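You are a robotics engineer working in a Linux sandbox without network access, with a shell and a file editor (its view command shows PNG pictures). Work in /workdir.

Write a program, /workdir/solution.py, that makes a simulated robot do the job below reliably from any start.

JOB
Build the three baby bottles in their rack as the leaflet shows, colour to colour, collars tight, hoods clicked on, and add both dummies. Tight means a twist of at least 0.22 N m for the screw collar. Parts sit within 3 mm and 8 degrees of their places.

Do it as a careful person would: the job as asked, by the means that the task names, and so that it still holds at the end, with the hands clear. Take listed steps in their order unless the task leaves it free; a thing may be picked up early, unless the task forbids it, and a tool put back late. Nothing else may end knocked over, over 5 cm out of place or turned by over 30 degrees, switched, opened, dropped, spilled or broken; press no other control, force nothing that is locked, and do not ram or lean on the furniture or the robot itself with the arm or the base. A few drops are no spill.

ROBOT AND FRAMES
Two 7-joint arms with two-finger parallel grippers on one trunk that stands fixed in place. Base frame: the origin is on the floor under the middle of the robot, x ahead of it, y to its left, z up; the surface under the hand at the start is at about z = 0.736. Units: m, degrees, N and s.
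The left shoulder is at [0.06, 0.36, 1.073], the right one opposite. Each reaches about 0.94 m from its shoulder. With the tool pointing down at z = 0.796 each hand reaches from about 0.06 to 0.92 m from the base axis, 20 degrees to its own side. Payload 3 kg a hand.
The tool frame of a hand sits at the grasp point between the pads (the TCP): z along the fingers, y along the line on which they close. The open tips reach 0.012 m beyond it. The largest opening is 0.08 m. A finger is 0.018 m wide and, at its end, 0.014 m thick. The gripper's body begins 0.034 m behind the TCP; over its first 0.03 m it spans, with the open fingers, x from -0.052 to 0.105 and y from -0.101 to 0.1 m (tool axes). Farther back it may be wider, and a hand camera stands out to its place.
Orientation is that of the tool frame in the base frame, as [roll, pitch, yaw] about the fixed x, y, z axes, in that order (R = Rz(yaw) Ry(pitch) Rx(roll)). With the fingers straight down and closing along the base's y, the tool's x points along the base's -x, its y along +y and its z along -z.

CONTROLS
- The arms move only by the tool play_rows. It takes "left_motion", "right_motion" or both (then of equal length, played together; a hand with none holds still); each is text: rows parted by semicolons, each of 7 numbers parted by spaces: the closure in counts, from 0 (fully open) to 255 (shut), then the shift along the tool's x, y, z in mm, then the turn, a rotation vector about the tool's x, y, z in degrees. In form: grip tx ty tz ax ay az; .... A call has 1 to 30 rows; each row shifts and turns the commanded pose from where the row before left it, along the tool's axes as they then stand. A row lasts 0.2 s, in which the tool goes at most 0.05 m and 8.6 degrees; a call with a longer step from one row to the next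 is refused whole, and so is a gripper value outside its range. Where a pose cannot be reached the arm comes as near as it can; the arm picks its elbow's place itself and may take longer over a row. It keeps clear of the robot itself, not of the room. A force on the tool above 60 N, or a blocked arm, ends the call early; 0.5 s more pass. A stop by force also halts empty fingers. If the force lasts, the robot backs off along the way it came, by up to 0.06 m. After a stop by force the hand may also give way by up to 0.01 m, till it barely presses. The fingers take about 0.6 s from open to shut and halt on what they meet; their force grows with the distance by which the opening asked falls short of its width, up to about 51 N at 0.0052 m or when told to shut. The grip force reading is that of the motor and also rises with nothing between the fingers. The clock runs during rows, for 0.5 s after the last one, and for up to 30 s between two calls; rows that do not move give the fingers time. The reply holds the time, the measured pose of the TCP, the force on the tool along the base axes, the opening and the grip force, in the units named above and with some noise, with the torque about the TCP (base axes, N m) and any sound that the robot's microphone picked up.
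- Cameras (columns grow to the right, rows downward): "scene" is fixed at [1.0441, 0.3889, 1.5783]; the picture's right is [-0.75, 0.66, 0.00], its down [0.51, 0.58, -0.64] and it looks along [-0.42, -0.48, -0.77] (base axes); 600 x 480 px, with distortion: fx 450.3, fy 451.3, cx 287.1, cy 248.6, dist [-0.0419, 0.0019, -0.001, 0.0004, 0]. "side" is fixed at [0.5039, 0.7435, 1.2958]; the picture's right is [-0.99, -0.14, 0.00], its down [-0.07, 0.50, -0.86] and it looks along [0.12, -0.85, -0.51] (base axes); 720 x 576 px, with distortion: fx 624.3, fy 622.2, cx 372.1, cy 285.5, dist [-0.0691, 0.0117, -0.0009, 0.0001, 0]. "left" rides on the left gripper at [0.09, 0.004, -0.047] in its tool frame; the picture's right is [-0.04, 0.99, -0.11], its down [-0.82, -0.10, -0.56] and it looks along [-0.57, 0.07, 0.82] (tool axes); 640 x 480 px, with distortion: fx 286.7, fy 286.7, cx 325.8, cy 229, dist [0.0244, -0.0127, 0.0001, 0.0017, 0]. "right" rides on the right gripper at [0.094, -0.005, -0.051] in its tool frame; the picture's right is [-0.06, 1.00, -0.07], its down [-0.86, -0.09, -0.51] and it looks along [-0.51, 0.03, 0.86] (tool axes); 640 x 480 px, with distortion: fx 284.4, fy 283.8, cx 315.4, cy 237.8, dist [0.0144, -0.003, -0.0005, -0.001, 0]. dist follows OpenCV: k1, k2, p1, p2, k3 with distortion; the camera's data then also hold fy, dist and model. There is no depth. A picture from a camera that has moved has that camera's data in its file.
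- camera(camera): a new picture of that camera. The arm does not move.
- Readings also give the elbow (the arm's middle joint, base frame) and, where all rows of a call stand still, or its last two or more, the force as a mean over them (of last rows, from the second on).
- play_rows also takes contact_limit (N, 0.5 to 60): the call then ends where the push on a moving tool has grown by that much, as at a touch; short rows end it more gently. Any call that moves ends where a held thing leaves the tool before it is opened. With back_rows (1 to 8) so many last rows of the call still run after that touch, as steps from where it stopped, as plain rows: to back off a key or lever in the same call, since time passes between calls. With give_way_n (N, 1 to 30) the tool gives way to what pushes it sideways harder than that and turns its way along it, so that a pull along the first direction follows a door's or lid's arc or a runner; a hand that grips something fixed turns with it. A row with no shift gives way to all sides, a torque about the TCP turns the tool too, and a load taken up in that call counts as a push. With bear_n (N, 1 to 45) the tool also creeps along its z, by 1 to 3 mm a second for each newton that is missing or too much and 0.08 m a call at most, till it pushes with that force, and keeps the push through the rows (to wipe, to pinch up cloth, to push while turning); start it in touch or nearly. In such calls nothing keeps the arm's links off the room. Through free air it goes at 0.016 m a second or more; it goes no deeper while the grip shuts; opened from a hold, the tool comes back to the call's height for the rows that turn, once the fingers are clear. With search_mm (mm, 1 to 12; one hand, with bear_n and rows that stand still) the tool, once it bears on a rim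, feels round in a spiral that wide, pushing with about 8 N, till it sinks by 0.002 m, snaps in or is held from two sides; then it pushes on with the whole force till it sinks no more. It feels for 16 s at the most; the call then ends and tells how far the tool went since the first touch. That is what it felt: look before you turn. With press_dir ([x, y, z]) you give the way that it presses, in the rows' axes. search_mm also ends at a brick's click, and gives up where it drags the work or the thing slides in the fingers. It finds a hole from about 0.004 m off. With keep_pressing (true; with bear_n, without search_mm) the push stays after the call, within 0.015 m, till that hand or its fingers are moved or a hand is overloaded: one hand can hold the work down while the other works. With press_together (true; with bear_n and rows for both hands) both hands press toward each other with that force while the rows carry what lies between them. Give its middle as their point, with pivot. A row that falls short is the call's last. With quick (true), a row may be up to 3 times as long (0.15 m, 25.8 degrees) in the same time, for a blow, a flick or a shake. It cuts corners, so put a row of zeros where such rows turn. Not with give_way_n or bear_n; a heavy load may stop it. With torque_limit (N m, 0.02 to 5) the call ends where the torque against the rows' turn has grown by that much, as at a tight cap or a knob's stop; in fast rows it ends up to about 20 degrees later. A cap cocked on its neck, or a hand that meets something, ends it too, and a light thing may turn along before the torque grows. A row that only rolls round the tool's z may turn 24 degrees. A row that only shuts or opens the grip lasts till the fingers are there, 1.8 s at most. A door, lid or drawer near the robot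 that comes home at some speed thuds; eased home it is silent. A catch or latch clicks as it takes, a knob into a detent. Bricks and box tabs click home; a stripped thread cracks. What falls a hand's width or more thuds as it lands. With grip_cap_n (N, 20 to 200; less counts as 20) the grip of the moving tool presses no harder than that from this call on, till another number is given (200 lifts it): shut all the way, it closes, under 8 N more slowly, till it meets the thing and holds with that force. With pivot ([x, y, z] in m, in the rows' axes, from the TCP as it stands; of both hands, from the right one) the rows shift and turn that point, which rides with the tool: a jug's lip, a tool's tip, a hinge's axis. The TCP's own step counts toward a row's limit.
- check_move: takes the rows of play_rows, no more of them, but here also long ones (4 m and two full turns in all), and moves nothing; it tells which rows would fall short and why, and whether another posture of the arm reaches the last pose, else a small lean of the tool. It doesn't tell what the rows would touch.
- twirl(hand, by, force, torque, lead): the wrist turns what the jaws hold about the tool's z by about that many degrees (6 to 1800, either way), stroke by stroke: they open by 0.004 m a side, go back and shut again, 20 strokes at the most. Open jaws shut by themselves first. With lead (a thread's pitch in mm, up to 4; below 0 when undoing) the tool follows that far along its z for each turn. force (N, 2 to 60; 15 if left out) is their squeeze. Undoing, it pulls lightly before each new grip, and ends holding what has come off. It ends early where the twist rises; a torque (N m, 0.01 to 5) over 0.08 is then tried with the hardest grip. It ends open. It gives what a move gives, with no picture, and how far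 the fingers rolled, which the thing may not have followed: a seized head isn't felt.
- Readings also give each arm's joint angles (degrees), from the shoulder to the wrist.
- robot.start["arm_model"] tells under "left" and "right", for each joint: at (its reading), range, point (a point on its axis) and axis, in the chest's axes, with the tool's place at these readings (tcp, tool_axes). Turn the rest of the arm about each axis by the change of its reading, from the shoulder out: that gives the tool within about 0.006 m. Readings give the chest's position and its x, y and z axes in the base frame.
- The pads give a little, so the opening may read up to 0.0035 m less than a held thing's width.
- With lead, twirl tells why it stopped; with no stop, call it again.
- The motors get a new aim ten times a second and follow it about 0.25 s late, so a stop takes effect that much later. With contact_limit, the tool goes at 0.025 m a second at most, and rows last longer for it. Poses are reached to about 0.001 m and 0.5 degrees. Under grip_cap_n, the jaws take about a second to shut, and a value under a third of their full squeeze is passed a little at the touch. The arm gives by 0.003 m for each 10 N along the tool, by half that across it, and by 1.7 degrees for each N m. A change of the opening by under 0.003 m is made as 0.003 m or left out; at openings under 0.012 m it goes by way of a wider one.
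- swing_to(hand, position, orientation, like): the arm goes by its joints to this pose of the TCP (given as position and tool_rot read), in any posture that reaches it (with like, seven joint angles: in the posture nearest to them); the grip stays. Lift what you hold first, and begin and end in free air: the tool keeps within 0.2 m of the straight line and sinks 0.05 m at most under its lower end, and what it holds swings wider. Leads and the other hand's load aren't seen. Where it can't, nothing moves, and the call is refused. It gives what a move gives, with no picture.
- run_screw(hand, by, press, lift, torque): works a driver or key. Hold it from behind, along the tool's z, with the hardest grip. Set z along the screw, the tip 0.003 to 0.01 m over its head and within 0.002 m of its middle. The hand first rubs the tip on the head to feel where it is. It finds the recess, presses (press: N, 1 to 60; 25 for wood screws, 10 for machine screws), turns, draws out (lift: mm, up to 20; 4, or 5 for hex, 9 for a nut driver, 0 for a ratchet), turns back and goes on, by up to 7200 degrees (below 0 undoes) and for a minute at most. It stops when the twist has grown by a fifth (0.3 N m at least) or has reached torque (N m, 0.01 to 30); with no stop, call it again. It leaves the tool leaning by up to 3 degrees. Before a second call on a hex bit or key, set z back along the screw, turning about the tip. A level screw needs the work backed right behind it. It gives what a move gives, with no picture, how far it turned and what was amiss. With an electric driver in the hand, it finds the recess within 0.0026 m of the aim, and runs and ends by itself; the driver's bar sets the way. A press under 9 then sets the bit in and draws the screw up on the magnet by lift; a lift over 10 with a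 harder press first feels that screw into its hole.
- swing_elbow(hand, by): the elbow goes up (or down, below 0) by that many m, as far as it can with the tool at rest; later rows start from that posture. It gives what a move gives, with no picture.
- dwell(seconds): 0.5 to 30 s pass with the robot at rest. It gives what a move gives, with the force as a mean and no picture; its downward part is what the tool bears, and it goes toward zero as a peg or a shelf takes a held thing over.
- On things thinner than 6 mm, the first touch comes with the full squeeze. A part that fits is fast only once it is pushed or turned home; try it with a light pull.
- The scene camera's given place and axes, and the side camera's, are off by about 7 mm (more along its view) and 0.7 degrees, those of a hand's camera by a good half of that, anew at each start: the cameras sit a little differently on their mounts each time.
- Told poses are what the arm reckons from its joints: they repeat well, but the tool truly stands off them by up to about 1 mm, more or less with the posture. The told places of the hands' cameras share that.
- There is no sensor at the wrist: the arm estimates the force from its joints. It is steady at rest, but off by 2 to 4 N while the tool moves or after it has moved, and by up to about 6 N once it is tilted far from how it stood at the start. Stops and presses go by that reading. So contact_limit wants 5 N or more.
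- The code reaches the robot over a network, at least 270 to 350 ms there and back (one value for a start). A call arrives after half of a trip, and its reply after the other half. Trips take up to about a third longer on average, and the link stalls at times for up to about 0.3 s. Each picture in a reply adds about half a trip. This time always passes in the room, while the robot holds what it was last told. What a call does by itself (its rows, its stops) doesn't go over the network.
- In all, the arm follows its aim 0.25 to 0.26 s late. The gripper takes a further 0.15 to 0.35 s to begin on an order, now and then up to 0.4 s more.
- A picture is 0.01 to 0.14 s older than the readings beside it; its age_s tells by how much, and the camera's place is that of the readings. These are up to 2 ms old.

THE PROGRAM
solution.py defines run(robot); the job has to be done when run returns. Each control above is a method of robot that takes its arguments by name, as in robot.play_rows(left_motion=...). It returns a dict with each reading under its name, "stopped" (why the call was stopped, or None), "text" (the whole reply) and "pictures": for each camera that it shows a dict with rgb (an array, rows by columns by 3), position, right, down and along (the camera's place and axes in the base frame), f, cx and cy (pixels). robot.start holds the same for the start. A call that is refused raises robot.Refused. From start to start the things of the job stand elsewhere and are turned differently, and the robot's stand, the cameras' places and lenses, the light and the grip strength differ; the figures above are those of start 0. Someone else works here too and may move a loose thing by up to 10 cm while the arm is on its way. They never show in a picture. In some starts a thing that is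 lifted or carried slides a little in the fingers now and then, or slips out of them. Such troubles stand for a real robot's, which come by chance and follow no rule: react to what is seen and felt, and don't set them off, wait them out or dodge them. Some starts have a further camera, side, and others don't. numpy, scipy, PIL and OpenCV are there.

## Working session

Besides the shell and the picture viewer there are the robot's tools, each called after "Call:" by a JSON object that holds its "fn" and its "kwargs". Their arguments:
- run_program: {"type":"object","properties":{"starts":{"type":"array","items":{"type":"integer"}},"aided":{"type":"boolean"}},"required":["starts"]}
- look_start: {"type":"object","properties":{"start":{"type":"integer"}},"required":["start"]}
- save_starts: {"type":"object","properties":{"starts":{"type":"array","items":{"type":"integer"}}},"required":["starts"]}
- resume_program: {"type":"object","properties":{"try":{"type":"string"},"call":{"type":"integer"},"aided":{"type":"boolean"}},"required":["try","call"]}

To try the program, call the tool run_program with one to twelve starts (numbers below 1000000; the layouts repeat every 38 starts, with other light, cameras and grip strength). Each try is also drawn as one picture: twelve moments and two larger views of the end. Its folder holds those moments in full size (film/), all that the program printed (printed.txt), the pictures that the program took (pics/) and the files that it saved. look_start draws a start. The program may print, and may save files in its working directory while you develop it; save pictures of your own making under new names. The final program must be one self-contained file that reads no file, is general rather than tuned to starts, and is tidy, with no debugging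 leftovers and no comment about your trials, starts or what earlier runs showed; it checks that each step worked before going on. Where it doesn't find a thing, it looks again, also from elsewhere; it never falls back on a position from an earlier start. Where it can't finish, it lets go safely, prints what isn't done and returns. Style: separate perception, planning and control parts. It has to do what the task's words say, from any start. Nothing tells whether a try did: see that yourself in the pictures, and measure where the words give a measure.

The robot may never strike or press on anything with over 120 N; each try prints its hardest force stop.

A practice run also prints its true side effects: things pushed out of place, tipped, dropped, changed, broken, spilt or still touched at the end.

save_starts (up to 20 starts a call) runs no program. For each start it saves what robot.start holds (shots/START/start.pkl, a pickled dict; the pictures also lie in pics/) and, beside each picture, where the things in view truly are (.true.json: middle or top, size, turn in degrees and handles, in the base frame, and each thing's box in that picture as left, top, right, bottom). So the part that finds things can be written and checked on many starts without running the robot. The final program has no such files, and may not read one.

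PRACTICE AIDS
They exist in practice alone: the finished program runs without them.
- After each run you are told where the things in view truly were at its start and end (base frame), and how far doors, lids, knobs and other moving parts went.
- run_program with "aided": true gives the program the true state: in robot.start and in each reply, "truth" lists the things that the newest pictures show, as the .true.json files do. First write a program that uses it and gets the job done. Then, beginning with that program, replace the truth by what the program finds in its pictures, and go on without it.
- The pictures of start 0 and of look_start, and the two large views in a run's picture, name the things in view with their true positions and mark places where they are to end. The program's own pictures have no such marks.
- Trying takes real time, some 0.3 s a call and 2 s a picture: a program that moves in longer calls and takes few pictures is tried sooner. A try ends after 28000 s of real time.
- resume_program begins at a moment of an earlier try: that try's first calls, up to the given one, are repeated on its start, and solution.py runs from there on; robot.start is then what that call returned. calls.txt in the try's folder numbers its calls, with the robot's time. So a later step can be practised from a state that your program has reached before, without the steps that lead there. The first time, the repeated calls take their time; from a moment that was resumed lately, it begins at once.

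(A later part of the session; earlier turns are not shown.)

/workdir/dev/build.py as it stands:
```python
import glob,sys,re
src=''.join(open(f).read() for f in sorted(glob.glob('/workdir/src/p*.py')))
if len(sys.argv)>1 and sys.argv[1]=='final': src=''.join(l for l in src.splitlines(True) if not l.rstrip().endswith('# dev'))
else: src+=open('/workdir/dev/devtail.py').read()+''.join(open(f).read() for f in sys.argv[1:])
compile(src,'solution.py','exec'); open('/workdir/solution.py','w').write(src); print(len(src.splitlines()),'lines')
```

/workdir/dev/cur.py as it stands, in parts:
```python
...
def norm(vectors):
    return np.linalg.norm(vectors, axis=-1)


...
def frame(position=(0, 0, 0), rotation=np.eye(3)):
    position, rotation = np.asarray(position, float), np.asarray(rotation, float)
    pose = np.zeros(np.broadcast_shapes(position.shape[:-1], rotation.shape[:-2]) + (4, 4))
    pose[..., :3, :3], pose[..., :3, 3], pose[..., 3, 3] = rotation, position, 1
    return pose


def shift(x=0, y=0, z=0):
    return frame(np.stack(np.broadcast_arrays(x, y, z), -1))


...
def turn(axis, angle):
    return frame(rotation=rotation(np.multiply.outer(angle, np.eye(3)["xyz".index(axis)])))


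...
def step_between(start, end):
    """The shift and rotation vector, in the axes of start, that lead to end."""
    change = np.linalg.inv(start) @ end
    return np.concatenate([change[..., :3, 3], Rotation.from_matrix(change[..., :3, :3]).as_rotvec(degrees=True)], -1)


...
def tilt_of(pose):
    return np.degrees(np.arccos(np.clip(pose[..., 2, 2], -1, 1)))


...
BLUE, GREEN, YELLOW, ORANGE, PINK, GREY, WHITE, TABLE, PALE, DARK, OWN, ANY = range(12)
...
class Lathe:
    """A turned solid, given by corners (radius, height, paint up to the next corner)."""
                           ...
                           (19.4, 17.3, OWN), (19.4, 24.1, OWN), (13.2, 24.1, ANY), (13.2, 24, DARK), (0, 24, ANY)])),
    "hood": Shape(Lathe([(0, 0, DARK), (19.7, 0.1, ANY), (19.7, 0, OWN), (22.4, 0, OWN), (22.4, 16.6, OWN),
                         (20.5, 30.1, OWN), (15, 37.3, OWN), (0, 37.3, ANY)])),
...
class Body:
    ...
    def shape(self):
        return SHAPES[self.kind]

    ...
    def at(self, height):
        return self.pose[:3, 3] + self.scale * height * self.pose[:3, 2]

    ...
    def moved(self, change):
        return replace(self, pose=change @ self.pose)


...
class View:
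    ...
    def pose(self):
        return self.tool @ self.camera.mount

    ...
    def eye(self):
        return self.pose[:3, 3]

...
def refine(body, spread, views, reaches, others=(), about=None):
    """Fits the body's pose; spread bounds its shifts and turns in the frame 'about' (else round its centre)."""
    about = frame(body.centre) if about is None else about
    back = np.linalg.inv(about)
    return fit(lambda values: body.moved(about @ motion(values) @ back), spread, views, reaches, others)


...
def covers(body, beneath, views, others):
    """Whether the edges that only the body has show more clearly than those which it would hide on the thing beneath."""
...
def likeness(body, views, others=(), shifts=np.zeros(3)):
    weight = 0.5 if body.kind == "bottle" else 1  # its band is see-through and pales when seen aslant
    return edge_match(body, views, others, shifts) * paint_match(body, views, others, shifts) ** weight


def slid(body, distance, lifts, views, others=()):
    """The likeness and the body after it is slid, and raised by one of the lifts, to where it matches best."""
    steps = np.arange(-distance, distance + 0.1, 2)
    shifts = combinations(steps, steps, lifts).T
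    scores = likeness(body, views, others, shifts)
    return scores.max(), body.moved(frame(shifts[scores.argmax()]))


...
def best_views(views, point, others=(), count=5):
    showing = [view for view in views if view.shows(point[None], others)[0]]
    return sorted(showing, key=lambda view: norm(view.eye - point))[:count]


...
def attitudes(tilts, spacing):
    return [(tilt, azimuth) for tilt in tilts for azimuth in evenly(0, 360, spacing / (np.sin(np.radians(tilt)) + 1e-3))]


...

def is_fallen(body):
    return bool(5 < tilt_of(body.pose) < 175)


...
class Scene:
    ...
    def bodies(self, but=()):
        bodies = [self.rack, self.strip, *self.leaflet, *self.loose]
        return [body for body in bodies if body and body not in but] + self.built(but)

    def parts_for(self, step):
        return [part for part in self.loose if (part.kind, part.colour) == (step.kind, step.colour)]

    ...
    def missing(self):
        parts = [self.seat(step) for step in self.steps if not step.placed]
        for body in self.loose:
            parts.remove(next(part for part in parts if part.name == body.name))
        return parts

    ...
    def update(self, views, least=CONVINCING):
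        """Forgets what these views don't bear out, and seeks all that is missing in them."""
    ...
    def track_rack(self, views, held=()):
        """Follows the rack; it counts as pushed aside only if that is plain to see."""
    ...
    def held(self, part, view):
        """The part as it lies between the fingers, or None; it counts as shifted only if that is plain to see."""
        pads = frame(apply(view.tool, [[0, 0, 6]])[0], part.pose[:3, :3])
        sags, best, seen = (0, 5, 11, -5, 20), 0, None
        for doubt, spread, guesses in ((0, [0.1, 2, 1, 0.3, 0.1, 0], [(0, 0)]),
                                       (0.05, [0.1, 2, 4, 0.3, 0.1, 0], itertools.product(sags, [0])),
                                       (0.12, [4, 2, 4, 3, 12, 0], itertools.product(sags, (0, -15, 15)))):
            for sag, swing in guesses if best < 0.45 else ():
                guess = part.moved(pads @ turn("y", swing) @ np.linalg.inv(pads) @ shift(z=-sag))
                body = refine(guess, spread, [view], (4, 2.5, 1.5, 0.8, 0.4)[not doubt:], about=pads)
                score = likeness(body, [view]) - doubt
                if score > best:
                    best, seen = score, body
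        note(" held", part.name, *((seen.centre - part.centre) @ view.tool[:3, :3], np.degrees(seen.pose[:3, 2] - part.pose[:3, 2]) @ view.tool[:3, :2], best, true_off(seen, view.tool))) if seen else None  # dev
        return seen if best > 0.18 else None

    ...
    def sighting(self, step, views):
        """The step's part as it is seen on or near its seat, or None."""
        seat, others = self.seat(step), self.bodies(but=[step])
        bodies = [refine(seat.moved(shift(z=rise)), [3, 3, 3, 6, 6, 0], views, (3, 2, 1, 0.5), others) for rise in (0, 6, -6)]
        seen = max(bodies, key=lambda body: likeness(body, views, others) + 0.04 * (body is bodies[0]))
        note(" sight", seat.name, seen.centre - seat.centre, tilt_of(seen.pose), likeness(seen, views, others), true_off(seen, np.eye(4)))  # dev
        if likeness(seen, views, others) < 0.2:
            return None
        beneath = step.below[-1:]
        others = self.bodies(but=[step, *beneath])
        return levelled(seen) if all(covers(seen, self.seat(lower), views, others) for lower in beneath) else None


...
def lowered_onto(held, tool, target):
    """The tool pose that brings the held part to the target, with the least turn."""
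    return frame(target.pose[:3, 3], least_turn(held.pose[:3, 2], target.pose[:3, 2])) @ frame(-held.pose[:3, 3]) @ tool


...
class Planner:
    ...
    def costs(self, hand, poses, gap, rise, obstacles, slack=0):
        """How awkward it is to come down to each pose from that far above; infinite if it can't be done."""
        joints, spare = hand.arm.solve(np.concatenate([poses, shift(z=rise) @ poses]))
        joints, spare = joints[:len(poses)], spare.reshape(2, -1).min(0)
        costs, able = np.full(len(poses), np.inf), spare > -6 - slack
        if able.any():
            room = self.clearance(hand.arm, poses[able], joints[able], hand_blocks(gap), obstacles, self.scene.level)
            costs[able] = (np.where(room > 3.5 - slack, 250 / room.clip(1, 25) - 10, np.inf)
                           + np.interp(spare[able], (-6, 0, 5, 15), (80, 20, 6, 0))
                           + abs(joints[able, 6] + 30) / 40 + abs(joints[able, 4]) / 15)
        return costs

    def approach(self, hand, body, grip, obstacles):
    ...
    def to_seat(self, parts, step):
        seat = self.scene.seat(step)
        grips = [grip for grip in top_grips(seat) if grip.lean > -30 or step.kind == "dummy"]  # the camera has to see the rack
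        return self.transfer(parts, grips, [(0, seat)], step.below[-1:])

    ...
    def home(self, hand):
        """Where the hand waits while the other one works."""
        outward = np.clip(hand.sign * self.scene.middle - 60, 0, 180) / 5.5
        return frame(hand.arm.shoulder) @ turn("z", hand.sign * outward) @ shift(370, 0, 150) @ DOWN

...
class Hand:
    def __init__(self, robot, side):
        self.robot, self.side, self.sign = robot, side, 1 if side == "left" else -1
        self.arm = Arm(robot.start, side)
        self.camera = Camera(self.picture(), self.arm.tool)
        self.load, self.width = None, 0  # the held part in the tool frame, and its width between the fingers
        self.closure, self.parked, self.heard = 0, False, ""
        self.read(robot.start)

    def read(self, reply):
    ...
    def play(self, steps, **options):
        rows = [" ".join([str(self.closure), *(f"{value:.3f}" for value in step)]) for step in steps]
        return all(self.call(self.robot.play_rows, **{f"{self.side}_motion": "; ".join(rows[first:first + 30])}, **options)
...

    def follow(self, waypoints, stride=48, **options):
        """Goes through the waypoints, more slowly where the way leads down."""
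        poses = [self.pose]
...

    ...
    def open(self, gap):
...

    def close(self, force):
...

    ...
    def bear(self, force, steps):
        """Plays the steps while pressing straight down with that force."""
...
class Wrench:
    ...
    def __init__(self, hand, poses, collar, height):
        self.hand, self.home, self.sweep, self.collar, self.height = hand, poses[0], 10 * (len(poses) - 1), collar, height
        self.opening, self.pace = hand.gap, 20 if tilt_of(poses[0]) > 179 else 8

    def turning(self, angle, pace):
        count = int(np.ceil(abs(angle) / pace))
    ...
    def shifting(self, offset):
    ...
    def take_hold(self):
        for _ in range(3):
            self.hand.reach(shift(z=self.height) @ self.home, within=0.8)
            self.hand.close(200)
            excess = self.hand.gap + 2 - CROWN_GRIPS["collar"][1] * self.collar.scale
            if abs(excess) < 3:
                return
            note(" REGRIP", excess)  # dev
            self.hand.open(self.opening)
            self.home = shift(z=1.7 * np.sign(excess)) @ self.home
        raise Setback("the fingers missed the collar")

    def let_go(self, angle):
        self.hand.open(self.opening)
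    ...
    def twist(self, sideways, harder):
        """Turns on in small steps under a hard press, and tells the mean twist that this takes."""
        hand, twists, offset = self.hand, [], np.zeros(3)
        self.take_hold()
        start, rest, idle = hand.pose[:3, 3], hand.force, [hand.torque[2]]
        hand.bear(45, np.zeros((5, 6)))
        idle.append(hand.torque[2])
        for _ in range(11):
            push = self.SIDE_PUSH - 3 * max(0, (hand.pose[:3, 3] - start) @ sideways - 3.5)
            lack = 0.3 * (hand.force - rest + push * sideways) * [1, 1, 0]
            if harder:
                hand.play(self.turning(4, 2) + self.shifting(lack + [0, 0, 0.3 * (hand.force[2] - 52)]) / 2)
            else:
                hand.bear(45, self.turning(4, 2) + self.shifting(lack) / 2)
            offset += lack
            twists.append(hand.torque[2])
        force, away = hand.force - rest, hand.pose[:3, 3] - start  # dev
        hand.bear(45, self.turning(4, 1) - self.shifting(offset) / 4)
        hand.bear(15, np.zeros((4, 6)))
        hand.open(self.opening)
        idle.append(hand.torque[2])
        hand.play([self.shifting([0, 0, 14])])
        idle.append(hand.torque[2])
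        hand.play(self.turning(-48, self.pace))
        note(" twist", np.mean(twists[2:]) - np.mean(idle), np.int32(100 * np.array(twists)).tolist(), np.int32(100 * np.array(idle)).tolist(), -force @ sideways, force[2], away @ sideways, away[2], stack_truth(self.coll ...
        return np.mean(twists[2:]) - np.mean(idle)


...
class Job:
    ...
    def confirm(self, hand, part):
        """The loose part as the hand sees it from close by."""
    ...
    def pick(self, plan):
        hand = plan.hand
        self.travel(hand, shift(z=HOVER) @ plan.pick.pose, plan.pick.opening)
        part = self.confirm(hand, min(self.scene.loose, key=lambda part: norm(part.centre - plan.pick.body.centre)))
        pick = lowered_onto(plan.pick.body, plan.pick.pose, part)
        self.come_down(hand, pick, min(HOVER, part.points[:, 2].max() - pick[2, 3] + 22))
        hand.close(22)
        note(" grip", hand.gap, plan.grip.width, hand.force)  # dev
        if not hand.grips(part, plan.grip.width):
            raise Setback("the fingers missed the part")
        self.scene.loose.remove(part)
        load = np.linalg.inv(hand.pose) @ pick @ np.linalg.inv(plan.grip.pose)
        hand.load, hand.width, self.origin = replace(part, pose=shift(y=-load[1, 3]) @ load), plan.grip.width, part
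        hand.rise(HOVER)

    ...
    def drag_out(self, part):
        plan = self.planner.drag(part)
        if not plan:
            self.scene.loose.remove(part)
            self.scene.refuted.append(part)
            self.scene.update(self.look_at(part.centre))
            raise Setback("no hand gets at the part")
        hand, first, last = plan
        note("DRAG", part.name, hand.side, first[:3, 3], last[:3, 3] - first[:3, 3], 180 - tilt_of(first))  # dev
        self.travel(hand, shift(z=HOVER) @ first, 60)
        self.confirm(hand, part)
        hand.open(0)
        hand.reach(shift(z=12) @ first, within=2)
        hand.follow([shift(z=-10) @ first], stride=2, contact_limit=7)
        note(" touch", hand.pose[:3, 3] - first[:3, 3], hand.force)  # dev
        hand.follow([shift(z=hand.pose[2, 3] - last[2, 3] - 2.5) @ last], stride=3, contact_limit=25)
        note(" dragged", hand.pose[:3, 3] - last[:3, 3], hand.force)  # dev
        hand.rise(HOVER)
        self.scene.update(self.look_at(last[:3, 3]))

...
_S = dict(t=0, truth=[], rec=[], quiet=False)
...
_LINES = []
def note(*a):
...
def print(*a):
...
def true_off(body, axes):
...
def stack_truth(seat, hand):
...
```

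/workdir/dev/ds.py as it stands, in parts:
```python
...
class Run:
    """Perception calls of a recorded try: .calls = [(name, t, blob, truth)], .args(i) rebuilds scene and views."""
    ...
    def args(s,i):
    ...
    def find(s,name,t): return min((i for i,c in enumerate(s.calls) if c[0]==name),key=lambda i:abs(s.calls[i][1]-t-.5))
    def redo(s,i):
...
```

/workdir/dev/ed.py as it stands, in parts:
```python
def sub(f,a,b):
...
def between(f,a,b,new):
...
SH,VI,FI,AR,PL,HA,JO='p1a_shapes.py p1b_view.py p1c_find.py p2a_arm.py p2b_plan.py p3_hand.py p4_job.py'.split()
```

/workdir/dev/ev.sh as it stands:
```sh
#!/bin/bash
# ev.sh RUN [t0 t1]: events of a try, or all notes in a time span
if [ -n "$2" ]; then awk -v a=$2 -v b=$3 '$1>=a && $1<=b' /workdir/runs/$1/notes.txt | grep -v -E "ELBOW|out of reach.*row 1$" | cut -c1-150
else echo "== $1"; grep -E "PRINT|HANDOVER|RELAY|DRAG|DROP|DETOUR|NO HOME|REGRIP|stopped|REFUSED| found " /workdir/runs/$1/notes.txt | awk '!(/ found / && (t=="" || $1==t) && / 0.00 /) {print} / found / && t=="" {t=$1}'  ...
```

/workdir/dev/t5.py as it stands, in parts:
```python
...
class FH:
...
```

View /workdir/pics/m.png

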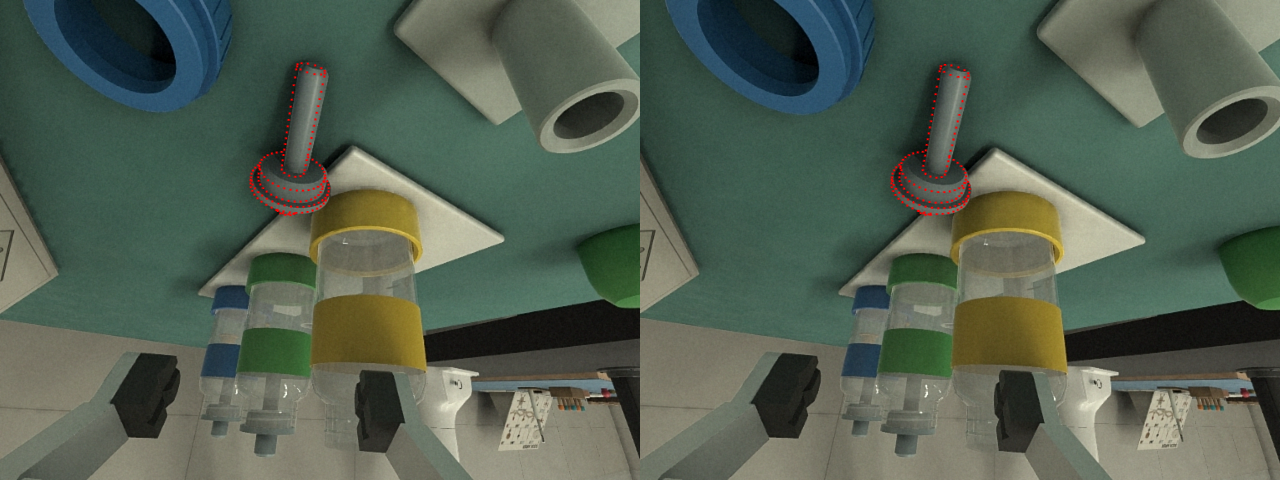

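```bash
cd /workdir/dev; ./ev.sh 026_start17 | cut -c1-130 | awk '$1>1250' | head -20; ./ev.sh 026_start17 1280 1420 | grep -v " track [gydtv]"
```

```text
== 026_start17
1272 DROP blue hood [657.2 243.3 936.3] 12
1276 ! hood blue: the part slipped out of the fingers.
1395 ! hood blue: the part is not where it was.
1501 ! hood blue: the part is nowhere to be seen.
1723 DROP dummy [552.3 154.8 924.0] 22
1727 ! dummy 2: the part slipped out of the fingers.
1751 found dummy [415.2 190.4 754.0] 59.7 0.56 lies true[-2.2 0.6 1.0] t59
1941 found vent [562.4 -284.7 768.8] 180.0 0.29 leans 
1941 found blue hood [654.2 234.3 868.7] 33.5 0.16 leans true[-0.2 0.7 5.3] t25
1941 HANDOVER vent right 13.1 -170 180.0
1982 ! vent blue: the part is not where it was.
2001 found vent [592.0 -245.5 763.0] 134.6 0.32 leans 
2001 HANDOVER vent right 30.5 -130 134.6
2033 ! vent blue: the part is not where it was.
2053 found vent [631.8 -203.8 769.6] 180.0 0.31 leans 
2053 HANDOVER vent right 19.4 -180 180.0
2081 ! vent blue: the part is not where it was.
2227 found vent [700.0 -127.6 762.6] 180.0 0.27 leans 
2227 HANDOVER vent right 18.4 180 180.0
1296  rack [-2.0 2.1 0.4 0.3] 0.49 far
1296  sight blue hood [-0.3 -3.0 -0.7] 3.01 0.14 true[-3.9 -6.5 3.9] t23
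1296  sight yellow collar [0.3 0.4 -0.4] 0.94 0.42 
1296  covers yellow collar 0.58 0.37
1296  sight green collar [0.1 0.5 0.2] 0.65 0.34 true[-1.6 0.2 0.7] t0
1296  covers green collar 0.44 0.11
1296  sight blue collar [0.1 -0.1 0.3] 2.87 0.22 true[-1.3 0.5 0.7] t0
1296  covers blue collar 0.28 0.09
1385  rack [0.8 -1.6 0.3 -0.2] 0.49 
1385  sight blue hood [-0.9 -3.3 -7.5] 4.19 0.25 true[-1.8 -6.1 10.3] t23
1385  covers blue hood 0.23 0.10
1385  sight yellow collar [0.2 0.2 0.3] 0.80 0.38 
1385  covers yellow collar 0.60 0.29
1385  sight green collar [0.2 1.2 -1.1] 4.18 0.53 true[0.1 -0.4 1.7] t0
1385  covers green collar 0.59 0.20
1385 the hood at the blue ring left 9.99 lean 0
1395  track blue hood [-0.8 -0.7 -0.1] 0.00 0.06
1395 PRINT Setback with the hood at the blue ring: the part is not where it was.
1415  rack [-0.6 1.5 -0.1 0.2] 0.50 
1415  sight blue hood [-0.1 -2.5 -0.8] 2.06 0.14 true[-3.9 -7.0 3.6] t23
1415  sight yellow collar [0.5 0.4 -0.9] 1.45 0.41 
1415  covers yellow collar 0.57 0.36
1415  sight green collar [0.4 0.4 -0.0] 1.40 0.34 true[-1.6 0.5 0.7] t0
1415  covers green collar 0.46 0.10
1415  sight blue collar [0.3 -0.5 0.1] 3.62 0.21 true[-1.3 1.1 0.6] t0
1415  covers blue collar 0.27 0.14
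```

```bash
cd /workdir/dev; export OMP_NUM_THREADS=1 OPENBLAS_NUM_THREADS=1; cat ed.py; sed -n 1,200p devtail.py | head -90; cat > e30.py <<'EOF'
from ed import *
sub(SH,"Lathe([(0, 0, DARK), (19.7, 0.1, ANY), (19.7, 0, OWN), (22.4, 0, OWN)","Lathe([(0, 0, ANY), (21.2, 0.1, ANY), (21.2, 0, OWN), (22.4, 0, OWN)")
sub(JO,"""        hand.follow([shift(z=hand.pose[2, 3] - last[2, 3] - 2.5) @ last], stride=3, contact_limit=25)
""","""        hand.follow(shift(z=hand.pose[2, 3] - last[2, 3] - 3) @ np.array([first, last]), stride=3, contact_limit=25)
""")
sub(HA,"""        self.closure, self.parked, self.heard = 0, False, ""
""","""        self.closure, self.parked, self.heard = 0, False, ""
        self.tried = []  # the poses at which it has gone for a part
""")
sub(PL,"""                           + abs(joints[able, 6] + 30) / 40 + abs(joints[able, 4]) / 15)
        return costs
""","""                           + abs(joints[able, 6] + 30) / 40 + abs(joints[able, 4]) / 15)
        return costs + sum(25 * (norm(step_between(tried, poses) * [2, 2, 2, 1, 1, 1]) < 35) for tried in hand.tried)
""")
sub(JO,"""        pick = lowered_onto(plan.pick.body, plan.pick.pose, part)
""","""        pick = lowered_onto(plan.pick.body, plan.pick.pose, part)
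        hand.tried.append(pick)
""")
sub(JO,"""        self.scene.loose.remove(part)
        load = np""","""        hand.tried.pop()
        self.scene.loose.remove(part)
        load = np""")
sub(HA,"the poses at which it has gone for a part","the poses at which it has gone for a part without getting it")
sub(JO,"""        self.confirm(hand, part)
        hand.open(0)
""","""        self.confirm(hand, part)
        hand.tried.append(first)
        hand.open(0)
""")
# pooled idle readings
sub(HA,"""        self.opening, self.pace = hand.gap, 20 if tilt_of(poses[0]) > 179 else 8
""","""        self.opening, self.pace = hand.gap, 20 if tilt_of(poses[0]) > 179 else 8
        self.idle = []  # what the twist reads with open fingers
""")
sub(HA,"""within=0.8)
            self.hand.close(200)""","""within=0.8)
            self.idle.append(self.hand.torque[2])
            self.hand.close(200)""")
sub(HA,"""        self.hand.open(self.opening)
        self.hand.play([self.shifting([0, 0, 14]), *self.turning(-angle, self.pace)])
""","""        self.hand.open(self.opening)
        for steps in ([self.shifting([0, 0, 14])], self.turning(-angle, self.pace)):
            self.hand.play(steps)
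            self.idle.append(self.hand.torque[2])
""")
between(HA,"        start, rest, idle = hand.pose[:3, 3]","        for _ in range(11):","""        start, rest = hand.pose[:3, 3], hand.force
        hand.bear(45, np.zeros((5, 6)))
""")
EOF
echo
```

```text
def sub(f,a,b):
    f='/workdir/src/'+f; s=open(f).read(); assert s.count(a)==1,(f,a,s.count(a)); open(f,'w').write(s.replace(a,b))
def between(f,a,b,new):
    f='/workdir/src/'+f; s=open(f).read(); i=s.index(a); j=s.index(b,i) if b else len(s); open(f,'w').write(s[:i]+new+s[j:])
SH,VI,FI,AR,PL,HA,JO='p1a_shapes.py p1b_view.py p1c_find.py p2a_arm.py p2b_plan.py p3_hand.py p4_job.py'.split()


# ---- dev only ----
import pickle as _pk, time as _time, traceback as _tb
_S = dict(t=0, truth=[], rec=[], quiet=False)
def _f(x):
    if isinstance(x, (float, np.floating)) or (isinstance(x, np.ndarray) and x.ndim == 0): return ('%.2f' if abs(x) < 10 else '%.1f') % x
    if isinstance(x, np.ndarray): return '[' + ' '.join('%.1f' % v for v in x.ravel()) + ']'
    return str(x)
_LINES = []
def note(*a):
    _LINES.append('%4d ' % _S['t'] + ' '.join(_f(x) for x in a))
    if _S.get('echo'): _print(_LINES[-1])
_print = print
def print(*a):
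    note('PRINT', *a)
    if not str(a[0]).startswith('Setback'): _print(*a)
def true_off(body, axes):
    T = [t for t in _S['truth'] if body.kind == t['name'].split()[1] and norm(1000 * np.array(t['centre']) - body.centre) < 30]
    return 'true%s t%d' % (_f((1000 * np.array(T[0]['centre']) - body.centre) @ axes[:3, :3]), T[0]['tilt']) if T else ''
def stack_truth(seat, hand):
    if not _S['truth']: return ''
    T = {t['name'].split()[1]: t for t in _S['truth'] if norm(1000 * np.array(t['centre'][:2]) - seat.centre[:2]) < 15}
    if 'collar' in T and 'bottle' in T: return 'b %d rel %d dz %d' % (T['bottle']['yaw'], (T['bottle']['yaw'] - T['collar']['yaw']) % 360, 1000 * (T['collar']['centre'][2] - T['bottle']['centre'][2]) + .5)
    return 'b %d' % T['bottle']['yaw'] if 'bottle' in T else ''
class _Rec:
    def __init__(s, robot): s.robot = robot; s.start = robot.start; s.Refused = robot.Refused
    def __getattr__(s, name):
        def call(**k):
            try: r = getattr(s.robot, name)(**k)
            except s.robot.Refused as e:
                note('REFUSED', name, e); _S['rec'].append((name, k, None)); raise
            _S['rec'].append((name, k, {**r, 'pictures': {c: {a: b for a, b in p.items() if a != 'rgb'} for c, p in (r.get('pictures') or {}).items()}}))
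            _S['t'] = r.get('time_s', _S['t']); _S['truth'] = r.get('truth') or _S['truth']
            if name != 'camera':
                ex = [l for l in r['text'].split('\n') if not l.startswith(('left_', 'right_', 'time_s', 'chest', 'left joints', 'right joints', 'stops so far', 'stopped in'))]
                if ex or (r['stopped'] and 'contact_limit' not in k): note('   >>', str(r['stopped'])[:100], ' | '.join(ex)[:200])
            return r
        return call
_S['sights'] = []; _S['cams'] = {}
_look = Hand.look
def _tagged(hand):
    v = _look(hand); v.key = (sum(c[0] == 'camera' for c in _S['rec']) - 1, hand.side, v.gap); _S['cams'][hand.side] = hand.camera; return v
Hand.look = _tagged
def _logged(name):
    f = getattr(Scene, name)
    def g(*a, **k):
        top = not _S.get('depth'); _S['depth'] = _S.get('depth', 0) + 1
        try:
            if top and _S['rec']: _S['sights'].append((name, _S['t'], _pk.dumps(_plain((a, k))), _S['truth']))
            return f(*a, **k)
        finally: _S['depth'] -= 1
    setattr(Scene, name, g)
def _plain(x, memo=None):
    memo = {} if memo is None else memo
    if isinstance(x, View): return {'@': 'View', 'key': x.key}
    if isinstance(x, (Scene, Body, Step)):
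        if id(x) not in memo:
            memo[id(x)] = d = {'@': type(x).__name__}; d.update({k: _plain(v, memo) for k, v in vars(x).items()})
        return memo[id(x)]
    if isinstance(x, (list, tuple)): return type(x)(_plain(y, memo) for y in x)
    if isinstance(x, dict): return {k: _plain(v, memo) for k, v in x.items()}
    return np.float32(x) if isinstance(x, np.ndarray) and x.size > 100 else x
for _n in ('find_rack', 'take_stock', 'update', 'track_rack', 'track', 'held', 'aim', 'sighting'): _logged(_n)
_run = run
def run(robot):
    t0, c0 = _time.time(), _time.process_time()
    try: _run(_Rec(robot))
    except Exception: print(_tb.format_exc()[-900:])
    _print('setbacks', sum('PRINT Setback' in l for l in _LINES), 'twists', *[l.split()[2] for l in _LINES if l[6:11] == 'twist'])
    note('real', _time.time() - t0, 'cpu', _time.process_time() - c0)
    if not _S.get('echo'):
        _pk.dump(({k: v for k, v in robot.start.items() if k != 'pictures'}, _S['rec']), open('rec.pkl', 'wb')); _pk.dump((_S['sights'], {k: vars(c) for k, c in _S['cams'].items()}), open('sights.pkl', 'wb')); open('notes.txt', 'w').write('\n'.join(_LINES) + '\n')
```

```bash
cd /workdir/dev; export OMP_NUM_THREADS=1 OPENBLAS_NUM_THREADS=1; cat > k3.py <<'EOF'
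import pickle,glob,numpy as np,collections
out=collections.defaultdict(list)
for d in sorted(glob.glob('/workdir/runs/02[346]_start*')):
    try: st,rec=pickle.load(open(d+'/rec.pkl','rb'))
    except Exception: continue
    rec=[(n,k,r) for n,k,r in rec if r and n=='play_rows']
    groups=[];last=-99
    for i,(n,k,r) in enumerate(rec):
        if k.get('bear_n')==18:
            if i-last>12: groups.append([])
            last=i; s='left' if 'left_motion' in k else 'right'; tz=lambda j: rec[j][2][s+'_ft_torque'][2]
            groups[-1].append([tz(i-2),tz(i-1),tz(i),tz(i+1),tz(i+2)])
    for g in groups:
        g=np.array(g)
        if len(g)<3: continue
        m=g[:,[0,4]].mean()
        for j,nm in enumerate(('home','closed','turned','open_end','back')): out[nm]+=list(g[:len(g)-(j==2)*2,j]-m)
for k,v in out.items(): print(k,len(v),np.round([np.mean(v),np.std(v)],3))
EOF
python3 k3.py
```

```text
home 147 [0.016 0.064]
closed 147 [0.017 0.065]
turned 49 [0.013 0.082]
open_end 147 [-0.007  0.083]
back 147 [-0.016  0.074]
```

```bash
cd /workdir/dev; export OMP_NUM_THREADS=1 OPENBLAS_NUM_THREADS=1; cat >> e30.py <<'EOF'
between(HA,"        hand.open(self.opening)\n        idle.append",None,"""        self.let_go(48)
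        note(" twist", np.mean(twists[2:]) - np.mean(self.idle), np.int32(100 * np.array(twists)).tolist(), np.mean(self.idle), -force @ sideways, force[2], away @ sideways, away[2], stack_truth(self.collar, hand))  # dev
        return np.mean(twists[2:]) - np.mean(self.idle)
""")
sub(JO,"((700, False, 0.32), (0, True, 0.27), (240, True, 0.24))","((700, False, 0.3), (0, True, 0.26), (240, True, 0.22))")
EOF
python3 e30.py; cat > k4.py <<'EOF'
from ds import *
import sys
def trial(sc,step,views):
    seat,others=sc.seat(step),sc.bodies(but=[step])
    t0=time.time()
    pivot=frame(seat.centre)
    guesses=[replace(seat,pose=pivot@turn('z',a)@turn('y',t)@frame(-seat.centre)@seat.pose) for t,a in attitudes((12,26,42),13)]
    ranked=sorted((slid(g,12,range(0,31,5),views,others) for g in guesses),key=lambda e:-e[0])
    B=[refine(g,[4,4,4,10,10,10],views,(3,2,1,.5),others) for _,g in ranked[:3]]
    b=max(B,key=lambda b:likeness(b,views,others))
    U=[refine(seat.moved(shift(z=rise)), [3, 3, 3, 6, 6, 0], views, (3, 2, 1, 0.5), others) for rise in (0, 6, -6)]
    cur._LINES.clear()
    beneath=step.below[-1:]; o2=sc.bodies(but=[step,*beneath])
    c=[covers(b,sc.seat(l),views,o2) for l in beneath]
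    return '%-13s up %.2f lean %.2f tilt %2d off %s %s %s %s %.1fs'%(seat.name,max(likeness(u,views,others) for u in U),likeness(b,views,others),tilt_of(b.pose),np.int32(b.centre-seat.centre),c,' '.join(l[-9:] for l in cur._LINES),true_off(b,np.eye(4)),time.time()-t0)
for d in sys.argv[1:]:
    R=Run(d)
    for i,c in enumerate(R.calls):
        if c[0]!='update': continue
        (sc,views),k=R.args(i); cur._S['truth']=c[3]
        todo=[]
        for step in sc.steps:
            seat=sc.seat(step)
            if not step.placed and all(l.placed for l in step.below) and seat.name in [p.name for p in sc.missing()]:
                showing = best_views(views, seat.at(seat.shape.height), sc.bodies(but=[step, *step.below]))
                if len(showing)>1: todo.append((step,showing))
        if todo: sc.track_rack(views)
        for step,showing in todo[:2]: print(d[-2:],'%4d'%c[1],len(showing),trial(sc,step,showing),flush=True)
EOF
(timeout 500 python3 k4.py 026_start17 026_start14 026_start18 > /tmp/a.txt &  timeout 500 python3 k4.py 026_start19 026_start16 025_start3 025_start5 > /tmp/b.txt; wait); cat /tmp/a.txt /tmp/b.txt | awk '{for(i=1;i<=NF;i++) if($i=="lean" && $(i+1)>0.17) print}'; cat /tmp/a.txt /tmp/b.txt | wc -l
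```

```text
17  224 3 yellow bottle up 0.44 lean 0.32 tilt  8 off [3 2 2] []  true[-5.4 -1.6 -1.6] t0 1.8s
17  301 3 vent          up 0.24 lean 0.23 tilt 45 off [6 4 0] [np.False_] 0.16 0.59  1.2s
17  301 3 vent          up 0.19 lean 0.23 tilt 25 off [3 0 0] [np.False_] 0.18 0.50  1.2s
17 1103 3 yellow collar up 0.46 lean 0.44 tilt  2 off [0 0 0] [np.True_] 0.61 0.05  1.7s
17 1296 3 blue hood     up 0.14 lean 0.47 tilt 22 off [-2 -9  0] [np.True_] 0.55 0.05 true[-2.0 0.3 2.4] t23 1.6s
17 1385 4 blue hood     up 0.25 lean 0.50 tilt 21 off [ -2 -10   2] [np.True_] 0.58 0.08 true[-0.0 0.8 0.1] t23 2.1s
17 1415 3 blue hood     up 0.15 lean 0.46 tilt 22 off [-1 -9  0] [np.True_] 0.53 0.03 true[-2.0 0.2 2.5] t23 1.5s
17 1501 5 blue hood     up 0.16 lean 0.46 tilt 20 off [-2 -9  1] [np.True_] 0.53 0.07 true[-0.1 0.3 1.2] t23 2.4s
17 1521 3 blue hood     up 0.13 lean 0.43 tilt 22 off [ -3 -10   1] [np.True_] 0.52 0.10 true[0.2 1.6 2.3] t23 1.4s
14  359 2 vent          up 0.20 lean 0.24 tilt 11 off [ 0 -2  0] [np.False_] 0.22 0.33  0.8s
14  359 3 vent          up 0.30 lean 0.31 tilt  5 off [ 0  0 -1] [np.False_] 0.18 0.59  1.2s
14  442 3 vent          up 0.29 lean 0.27 tilt  8 off [ 4 -1  0] [np.False_] 0.15 0.43  1.2s
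14  521 5 vent          up 0.29 lean 0.26 tilt 10 off [ 0  1 -1] [np.False_] 0.11 0.60  1.9s
18  372 2 vent          up 0.30 lean 0.25 tilt 13 off [-2 -5  0] [np.False_] 0.16 0.32  0.8s
18  481 5 vent          up 0.27 lean 0.28 tilt  5 off [ 1  0 -1] [np.False_] 0.15 0.45  1.8s
18 1093 3 yellow collar up 0.50 lean 0.50 tilt  0 off [0 0 1] [np.True_] 0.69 0.11  1.6s
19  446 2 vent          up 0.20 lean 0.26 tilt 10 off [ 0 -3  0] [np.False_] 0.18 0.24  0.8s
19  446 3 vent          up 0.24 lean 0.25 tilt 11 off [0 0 0] [np.False_] 0.16 0.50  1.1s
19 1005 3 green collar  up 0.47 lean 0.47 tilt  1 off [0 0 1] [np.True_] 0.58 0.10 true[-0.9 0.4 -0.3] t0 1.6s
19 2073 3 dummy         up 0.65 lean 0.64 tilt  0 off [0 0 0] []  true[-0.9 -0.3 -1.5] t0 1.1s
16  174 3 blue bottle   up 0.60 lean 0.41 tilt  7 off [3 0 3] []  true[-4.1 1.3 -3.1] t0 1.8s
16  345 3 vent          up 0.23 lean 0.27 tilt 12 off [-2  0  0] [np.False_] 0.14 0.33  1.1s
16 1410 3 dummy         up 0.57 lean 0.56 tilt  0 off [0 0 0] []  true[0.4 0.1 0.2] t0 1.2s
65
```

```bash
cd /workdir/dev; export OMP_NUM_THREADS=1 OPENBLAS_NUM_THREADS=1; cat > e31.py <<'EOF'
from ed import *
between(FI,"        bodies = [refine(seat.moved(shift(z=rise))",'        note(" sight"','''        seen, best = seat, 0
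        for doubt, guesses in ((0, lambda: [seat]), (0.04, lambda: [seat.moved(shift(z=rise)) for rise in (6, -6)]),
                               (0.1, lambda: cocked(seat, views, others))):
            for guess in guesses() if best < 0.5 - doubt else ():
                body = refine(guess, [3, 3, 3, 6, 6, 0], views, (3, 2, 1, 0.5), others)
                if likeness(body, views, others) - doubt > best:
                    seen, best = body, likeness(body, views, others) - doubt
''')
sub(FI,'''def is_fallen(body):''','''def cocked(seat, views, others):
    """The likeliest few poses of a part that has come to rest aslant on its seat."""
    guesses = [seat.moved(frame(seat.centre) @ turn("z", azimuth) @ turn("y", tilt) @ frame(-seat.centre))
               for tilt, azimuth in attitudes((12, 26, 42), 13)]
    ranked = sorted((slid(guess, 12, range(0, 31, 5), views, others) for guess in guesses), key=lambda entry: -entry[0])
    return [body for _, body in ranked[:3]]


def is_fallen(body):''')
EOF
cat x_drop.py; cat t5.py | head -30
```

```text
# ---- dev only: practice drops ----
_KINDS = ("bottle", "vent", "teat", "collar", "hood", "dummy")
_insert, _play = Job.insert, Hand.play
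def _insert2(job, plan, step):
    if 'rng' not in _S:
        _S['rng'] = rng = np.random.default_rng(int(job.scene.rack.centre[0]))
        _S['victims'] = [job.scene.steps[3 * i + rng.integers(3 if i < 5 else 2)] for i, k in enumerate(_KINDS)]
    if step in _S['victims']:
        _S['victims'].remove(step); _S['drop'] = _S['rng'].uniform(0.2, 0.98)
    return _insert(job, plan, step)
def _play2(hand, steps, **options):
    if not (_S.get('drop') and hand.load and len(steps) > 2): return _play(hand, steps, **options)
    k = int(_S.pop('drop') * len(steps)); steps = list(steps[:k + 4]) + [np.zeros(6)] * 4
    wide = int(255 * (1 - (hand.width + 16 + 12 * (hand.load.kind == 'teat')) / 80))
    rows = [" ".join([str(255 if i < k else wide), *(f"{v:.3f}" for v in s)]) for i, s in enumerate(steps)]
    if len(rows) > 30: hand.call(hand.robot.play_rows, **{f"{hand.side}_motion": "; ".join(rows[:-30][:30])})
    hand.call(hand.robot.play_rows, **{f"{hand.side}_motion": "; ".join(rows[-30:])})
    note('DROP', hand.load.name, hand.pose[:3, 3], k)
    _play(hand, [np.append(np.array([0, 0, 30]) @ hand.pose[:3, :3], np.zeros(3))]); hand.close(22)
    return False
Job.insert, Hand.play = _insert2, _play2
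from ds import *
from multiprocessing import Pool
class FH:
    def __init__(s,st,side,cam):
        s.side=side; s.sign=1 if side=='left' else -1; s.arm=Arm(st,side); s.camera=cam; s.parked=True; s.load=None; s.gap=80
    def at(s,p): s.pose=p; s.joints=s.arm.solve(p[None])[0][0]
def one(d):
    st,cams,V,T=load(d); V=V[2:]; t0=time.time(); sc=Scene(500*(st['left_position'][1]+st['right_position'][1])); out=[d[-7:]]
    sc.find_rack([v for v in V if v.tag=='survey']); sc.take_stock(V); t1=time.time()
    out+=['missing',[p.name for p in sc.missing()],[(p.name,round(tilt_of(p.pose))) for p in sc.loose if tilt_of(p.pose)>1],[(t['kind'],t['tilt']) for t in T if t['tilt']>2],'err %.1f'%max(min([norm(p.centre-t['c']) for p in sc.loose if p.kind==t['kind']]) for t in T if t['kind']!='rack' and t['tilt']<3)]
    H=[FH(st,s,cams[s]) for s in cams]; pickle.dump((sc,H),open(d+'/scene.pkl','wb')); pl=Planner(sc,H)
    for h in H: h.at(pl.home(h))
    for s in sc.steps:
        p=pl.transfer([p for p in sc.loose if p.name==sc.seat(s).name],s)
        if p:
            out.append('%s%s%d/%d'%(s.kind[0],p.hand.side[0].upper(),round(180-tilt_of(p.place)),p.cost))
            try:
                pl.route(p.hand,shift(z=HOVER)@p.pick,p.opening); p.hand.at(shift(z=HOVER)@p.pick); sc.loose.remove(p.part); p.hand.load=p.part.moved(np.linalg.inv(p.pick)); p.hand.gap=p.width
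                pl.route(p.hand,shift(z=ENTRIES[s.kind]*p.part.scale+20)@p.place,p.width)
            except Setback: out.append('NOROUTE')
            p.hand.load=None; p.hand.at(pl.home(p.hand))
        else: out.append(s.kind+' NONE')
        s.placed=True
        if s.kind=='collar':
            h,P=pl.stroke(s,lambda l:top_grip(sc.seat(s),l)[0],55); out.append('(%s%d x%d)'%(h.side[0],round(180-tilt_of(P[0])),len(P)))
        s.done=True
    return ' '.join(map(str,out))+' t %.0f %.0f'%(t1-t0,time.time()-t1)
if __name__=='__main__':
    for r in Pool(2).imap(one,DIRS): print(r)
```

```bash
cd /workdir/dev; export OMP_NUM_THREADS=1 OPENBLAS_NUM_THREADS=1; cat > e31.py <<'EOF'
from ed import *
between(FI,"        bodies = [refine(seat.moved(shift(z=rise))",'        beneath = step.below','''
        def fitted(guesses):
            return (refine(guess, [3, 3, 3, 6, 6, 0], views, (3, 2, 1, 0.5), others) for guess in guesses)

        score, seen = likeliest([(0, fitted([seat])), (0.04, fitted(seat.moved(shift(z=rise)) for rise in (6, -6))),
                                 (0.1, fitted(cocked(seat, views, others)))], views, others)
        note(" sight", seat.name, seen.centre - seat.centre, tilt_of(seen.pose), likeness(seen, views, others), true_off(seen, np.eye(4))) if seen else None  # dev
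        if score < 0.19:
            return None
''')
between(FI,"        sags, best, seen = ",'        note(" held"','''
        def fitted(spread, sags, swings, reaches=(4, 2.5, 1.5, 0.8, 0.4)):
            for sag, swing in itertools.product(sags, swings):
                guess = part.moved(pads @ turn("y", swing) @ np.linalg.inv(pads) @ shift(z=-sag))
                yield refine(guess, spread, [view], reaches, about=pads)

        sags = (0, 5, 11, -5, 20)
        best, seen = likeliest([(0, fitted([0.1, 2, 1, 0.3, 0.1, 0], [0], [0], (2.5, 1.5, 0.8, 0.4))),
                                (0.05, fitted([0.1, 2, 4, 0.3, 0.1, 0], sags, [0])),
                                (0.12, fitted([4, 2, 4, 3, 12, 0], sags, (0, -15, 15)))], [view])
''')
sub(FI,'''def is_fallen(body):''','''def cocked(seat, views, others):
    """The likeliest few poses of a part that has come to rest aslant on its seat."""
    guesses = [seat.moved(frame(seat.centre) @ turn("z", azimuth) @ turn("y", tilt) @ frame(-seat.centre))
               for tilt, azimuth in attitudes((12, 26, 42), 13)]
    ranked = sorted((slid(guess, 12, range(0, 31, 5), views, others) for guess in guesses), key=lambda entry: -entry[0])
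    yield from (body for _, body in ranked[:3])


def likeliest(options, views, others=()):
    """The best score and body among the options (doubt, bodies); the later ones count only while none is plain to see."""
    best = 0, None
    for doubt, bodies in options:
        for body in bodies if best[0] < 0.45 else ():
            best = max(best, (likeness(body, views, others) - doubt, body), key=lambda entry: entry[0])
    return best


def is_fallen(body):''')
EOF
python3 e31.py; sed -i 's/s.load=None; s.gap=80/s.load=None; s.gap=80; s.tried=[]/' t5.py; cat > k5.py <<'EOF'
from ds import *
from t5 import FH
cur._S['echo']=1
R=Run('026_start19')
for t in (1182,1305,1564): R.redo(R.find('track',t))
R=Run('026_start17'); i=R.find('update',1296); (sc,views),k=R.args(i); cur._S['truth']=R.calls[i][3]; sc.update(views)
H=[FH(R.st,s,R.cams[s]) for s in ('left','right')]; pl=Planner(sc,H)
for h in H: h.at(pl.home(h))
step=sc.steps[12]; P=sc.parts_for(step); print([(p.name,p.centre,tilt_of(p.pose)) for p in P])
p=pl.to_seat(P,step); print(p and (p.cost,p.hand.side,p.grip.lean,p.pick.cost,p.pick.opening))
EOF
python3 k5.py
```

```text
   0  track blue hood [-1.1 0.4 -0.1] 112.1 0.51
   0  track blue hood [-0.1 1.4 1.1] 112.6 0.57
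   0  track blue hood [0.1 1.2 1.3] 112.5 0.56
   0  rack [-2.0 2.1 0.4 0.3] 0.49 far
   0  sight blue hood [-2.5 -10.0 0.9] 22.2 0.49 true[-1.7 0.4 2.3] t23
   0  covers blue hood 0.59 0.04
   0  sight yellow collar [0.3 0.4 -0.4] 0.94 0.42 
   0  covers yellow collar 0.58 0.37
   0  sight green collar [0.4 0.6 -0.8] 0.67 0.52 true[-1.9 0.1 1.7] t0
   0  covers green collar 0.58 0.16
[('blue hood', array([655.68, 234.64, 871.74]), np.float64(22.205561947994962))]
(np.float64(14.559507096659072), 'left', -10, np.float64(3.9900947520995746), np.float64(58.147867799329255))
```

```bash
cd /workdir/dev; python3 build.py; cp -r ../src src_029
```

```text
2118 lines
```

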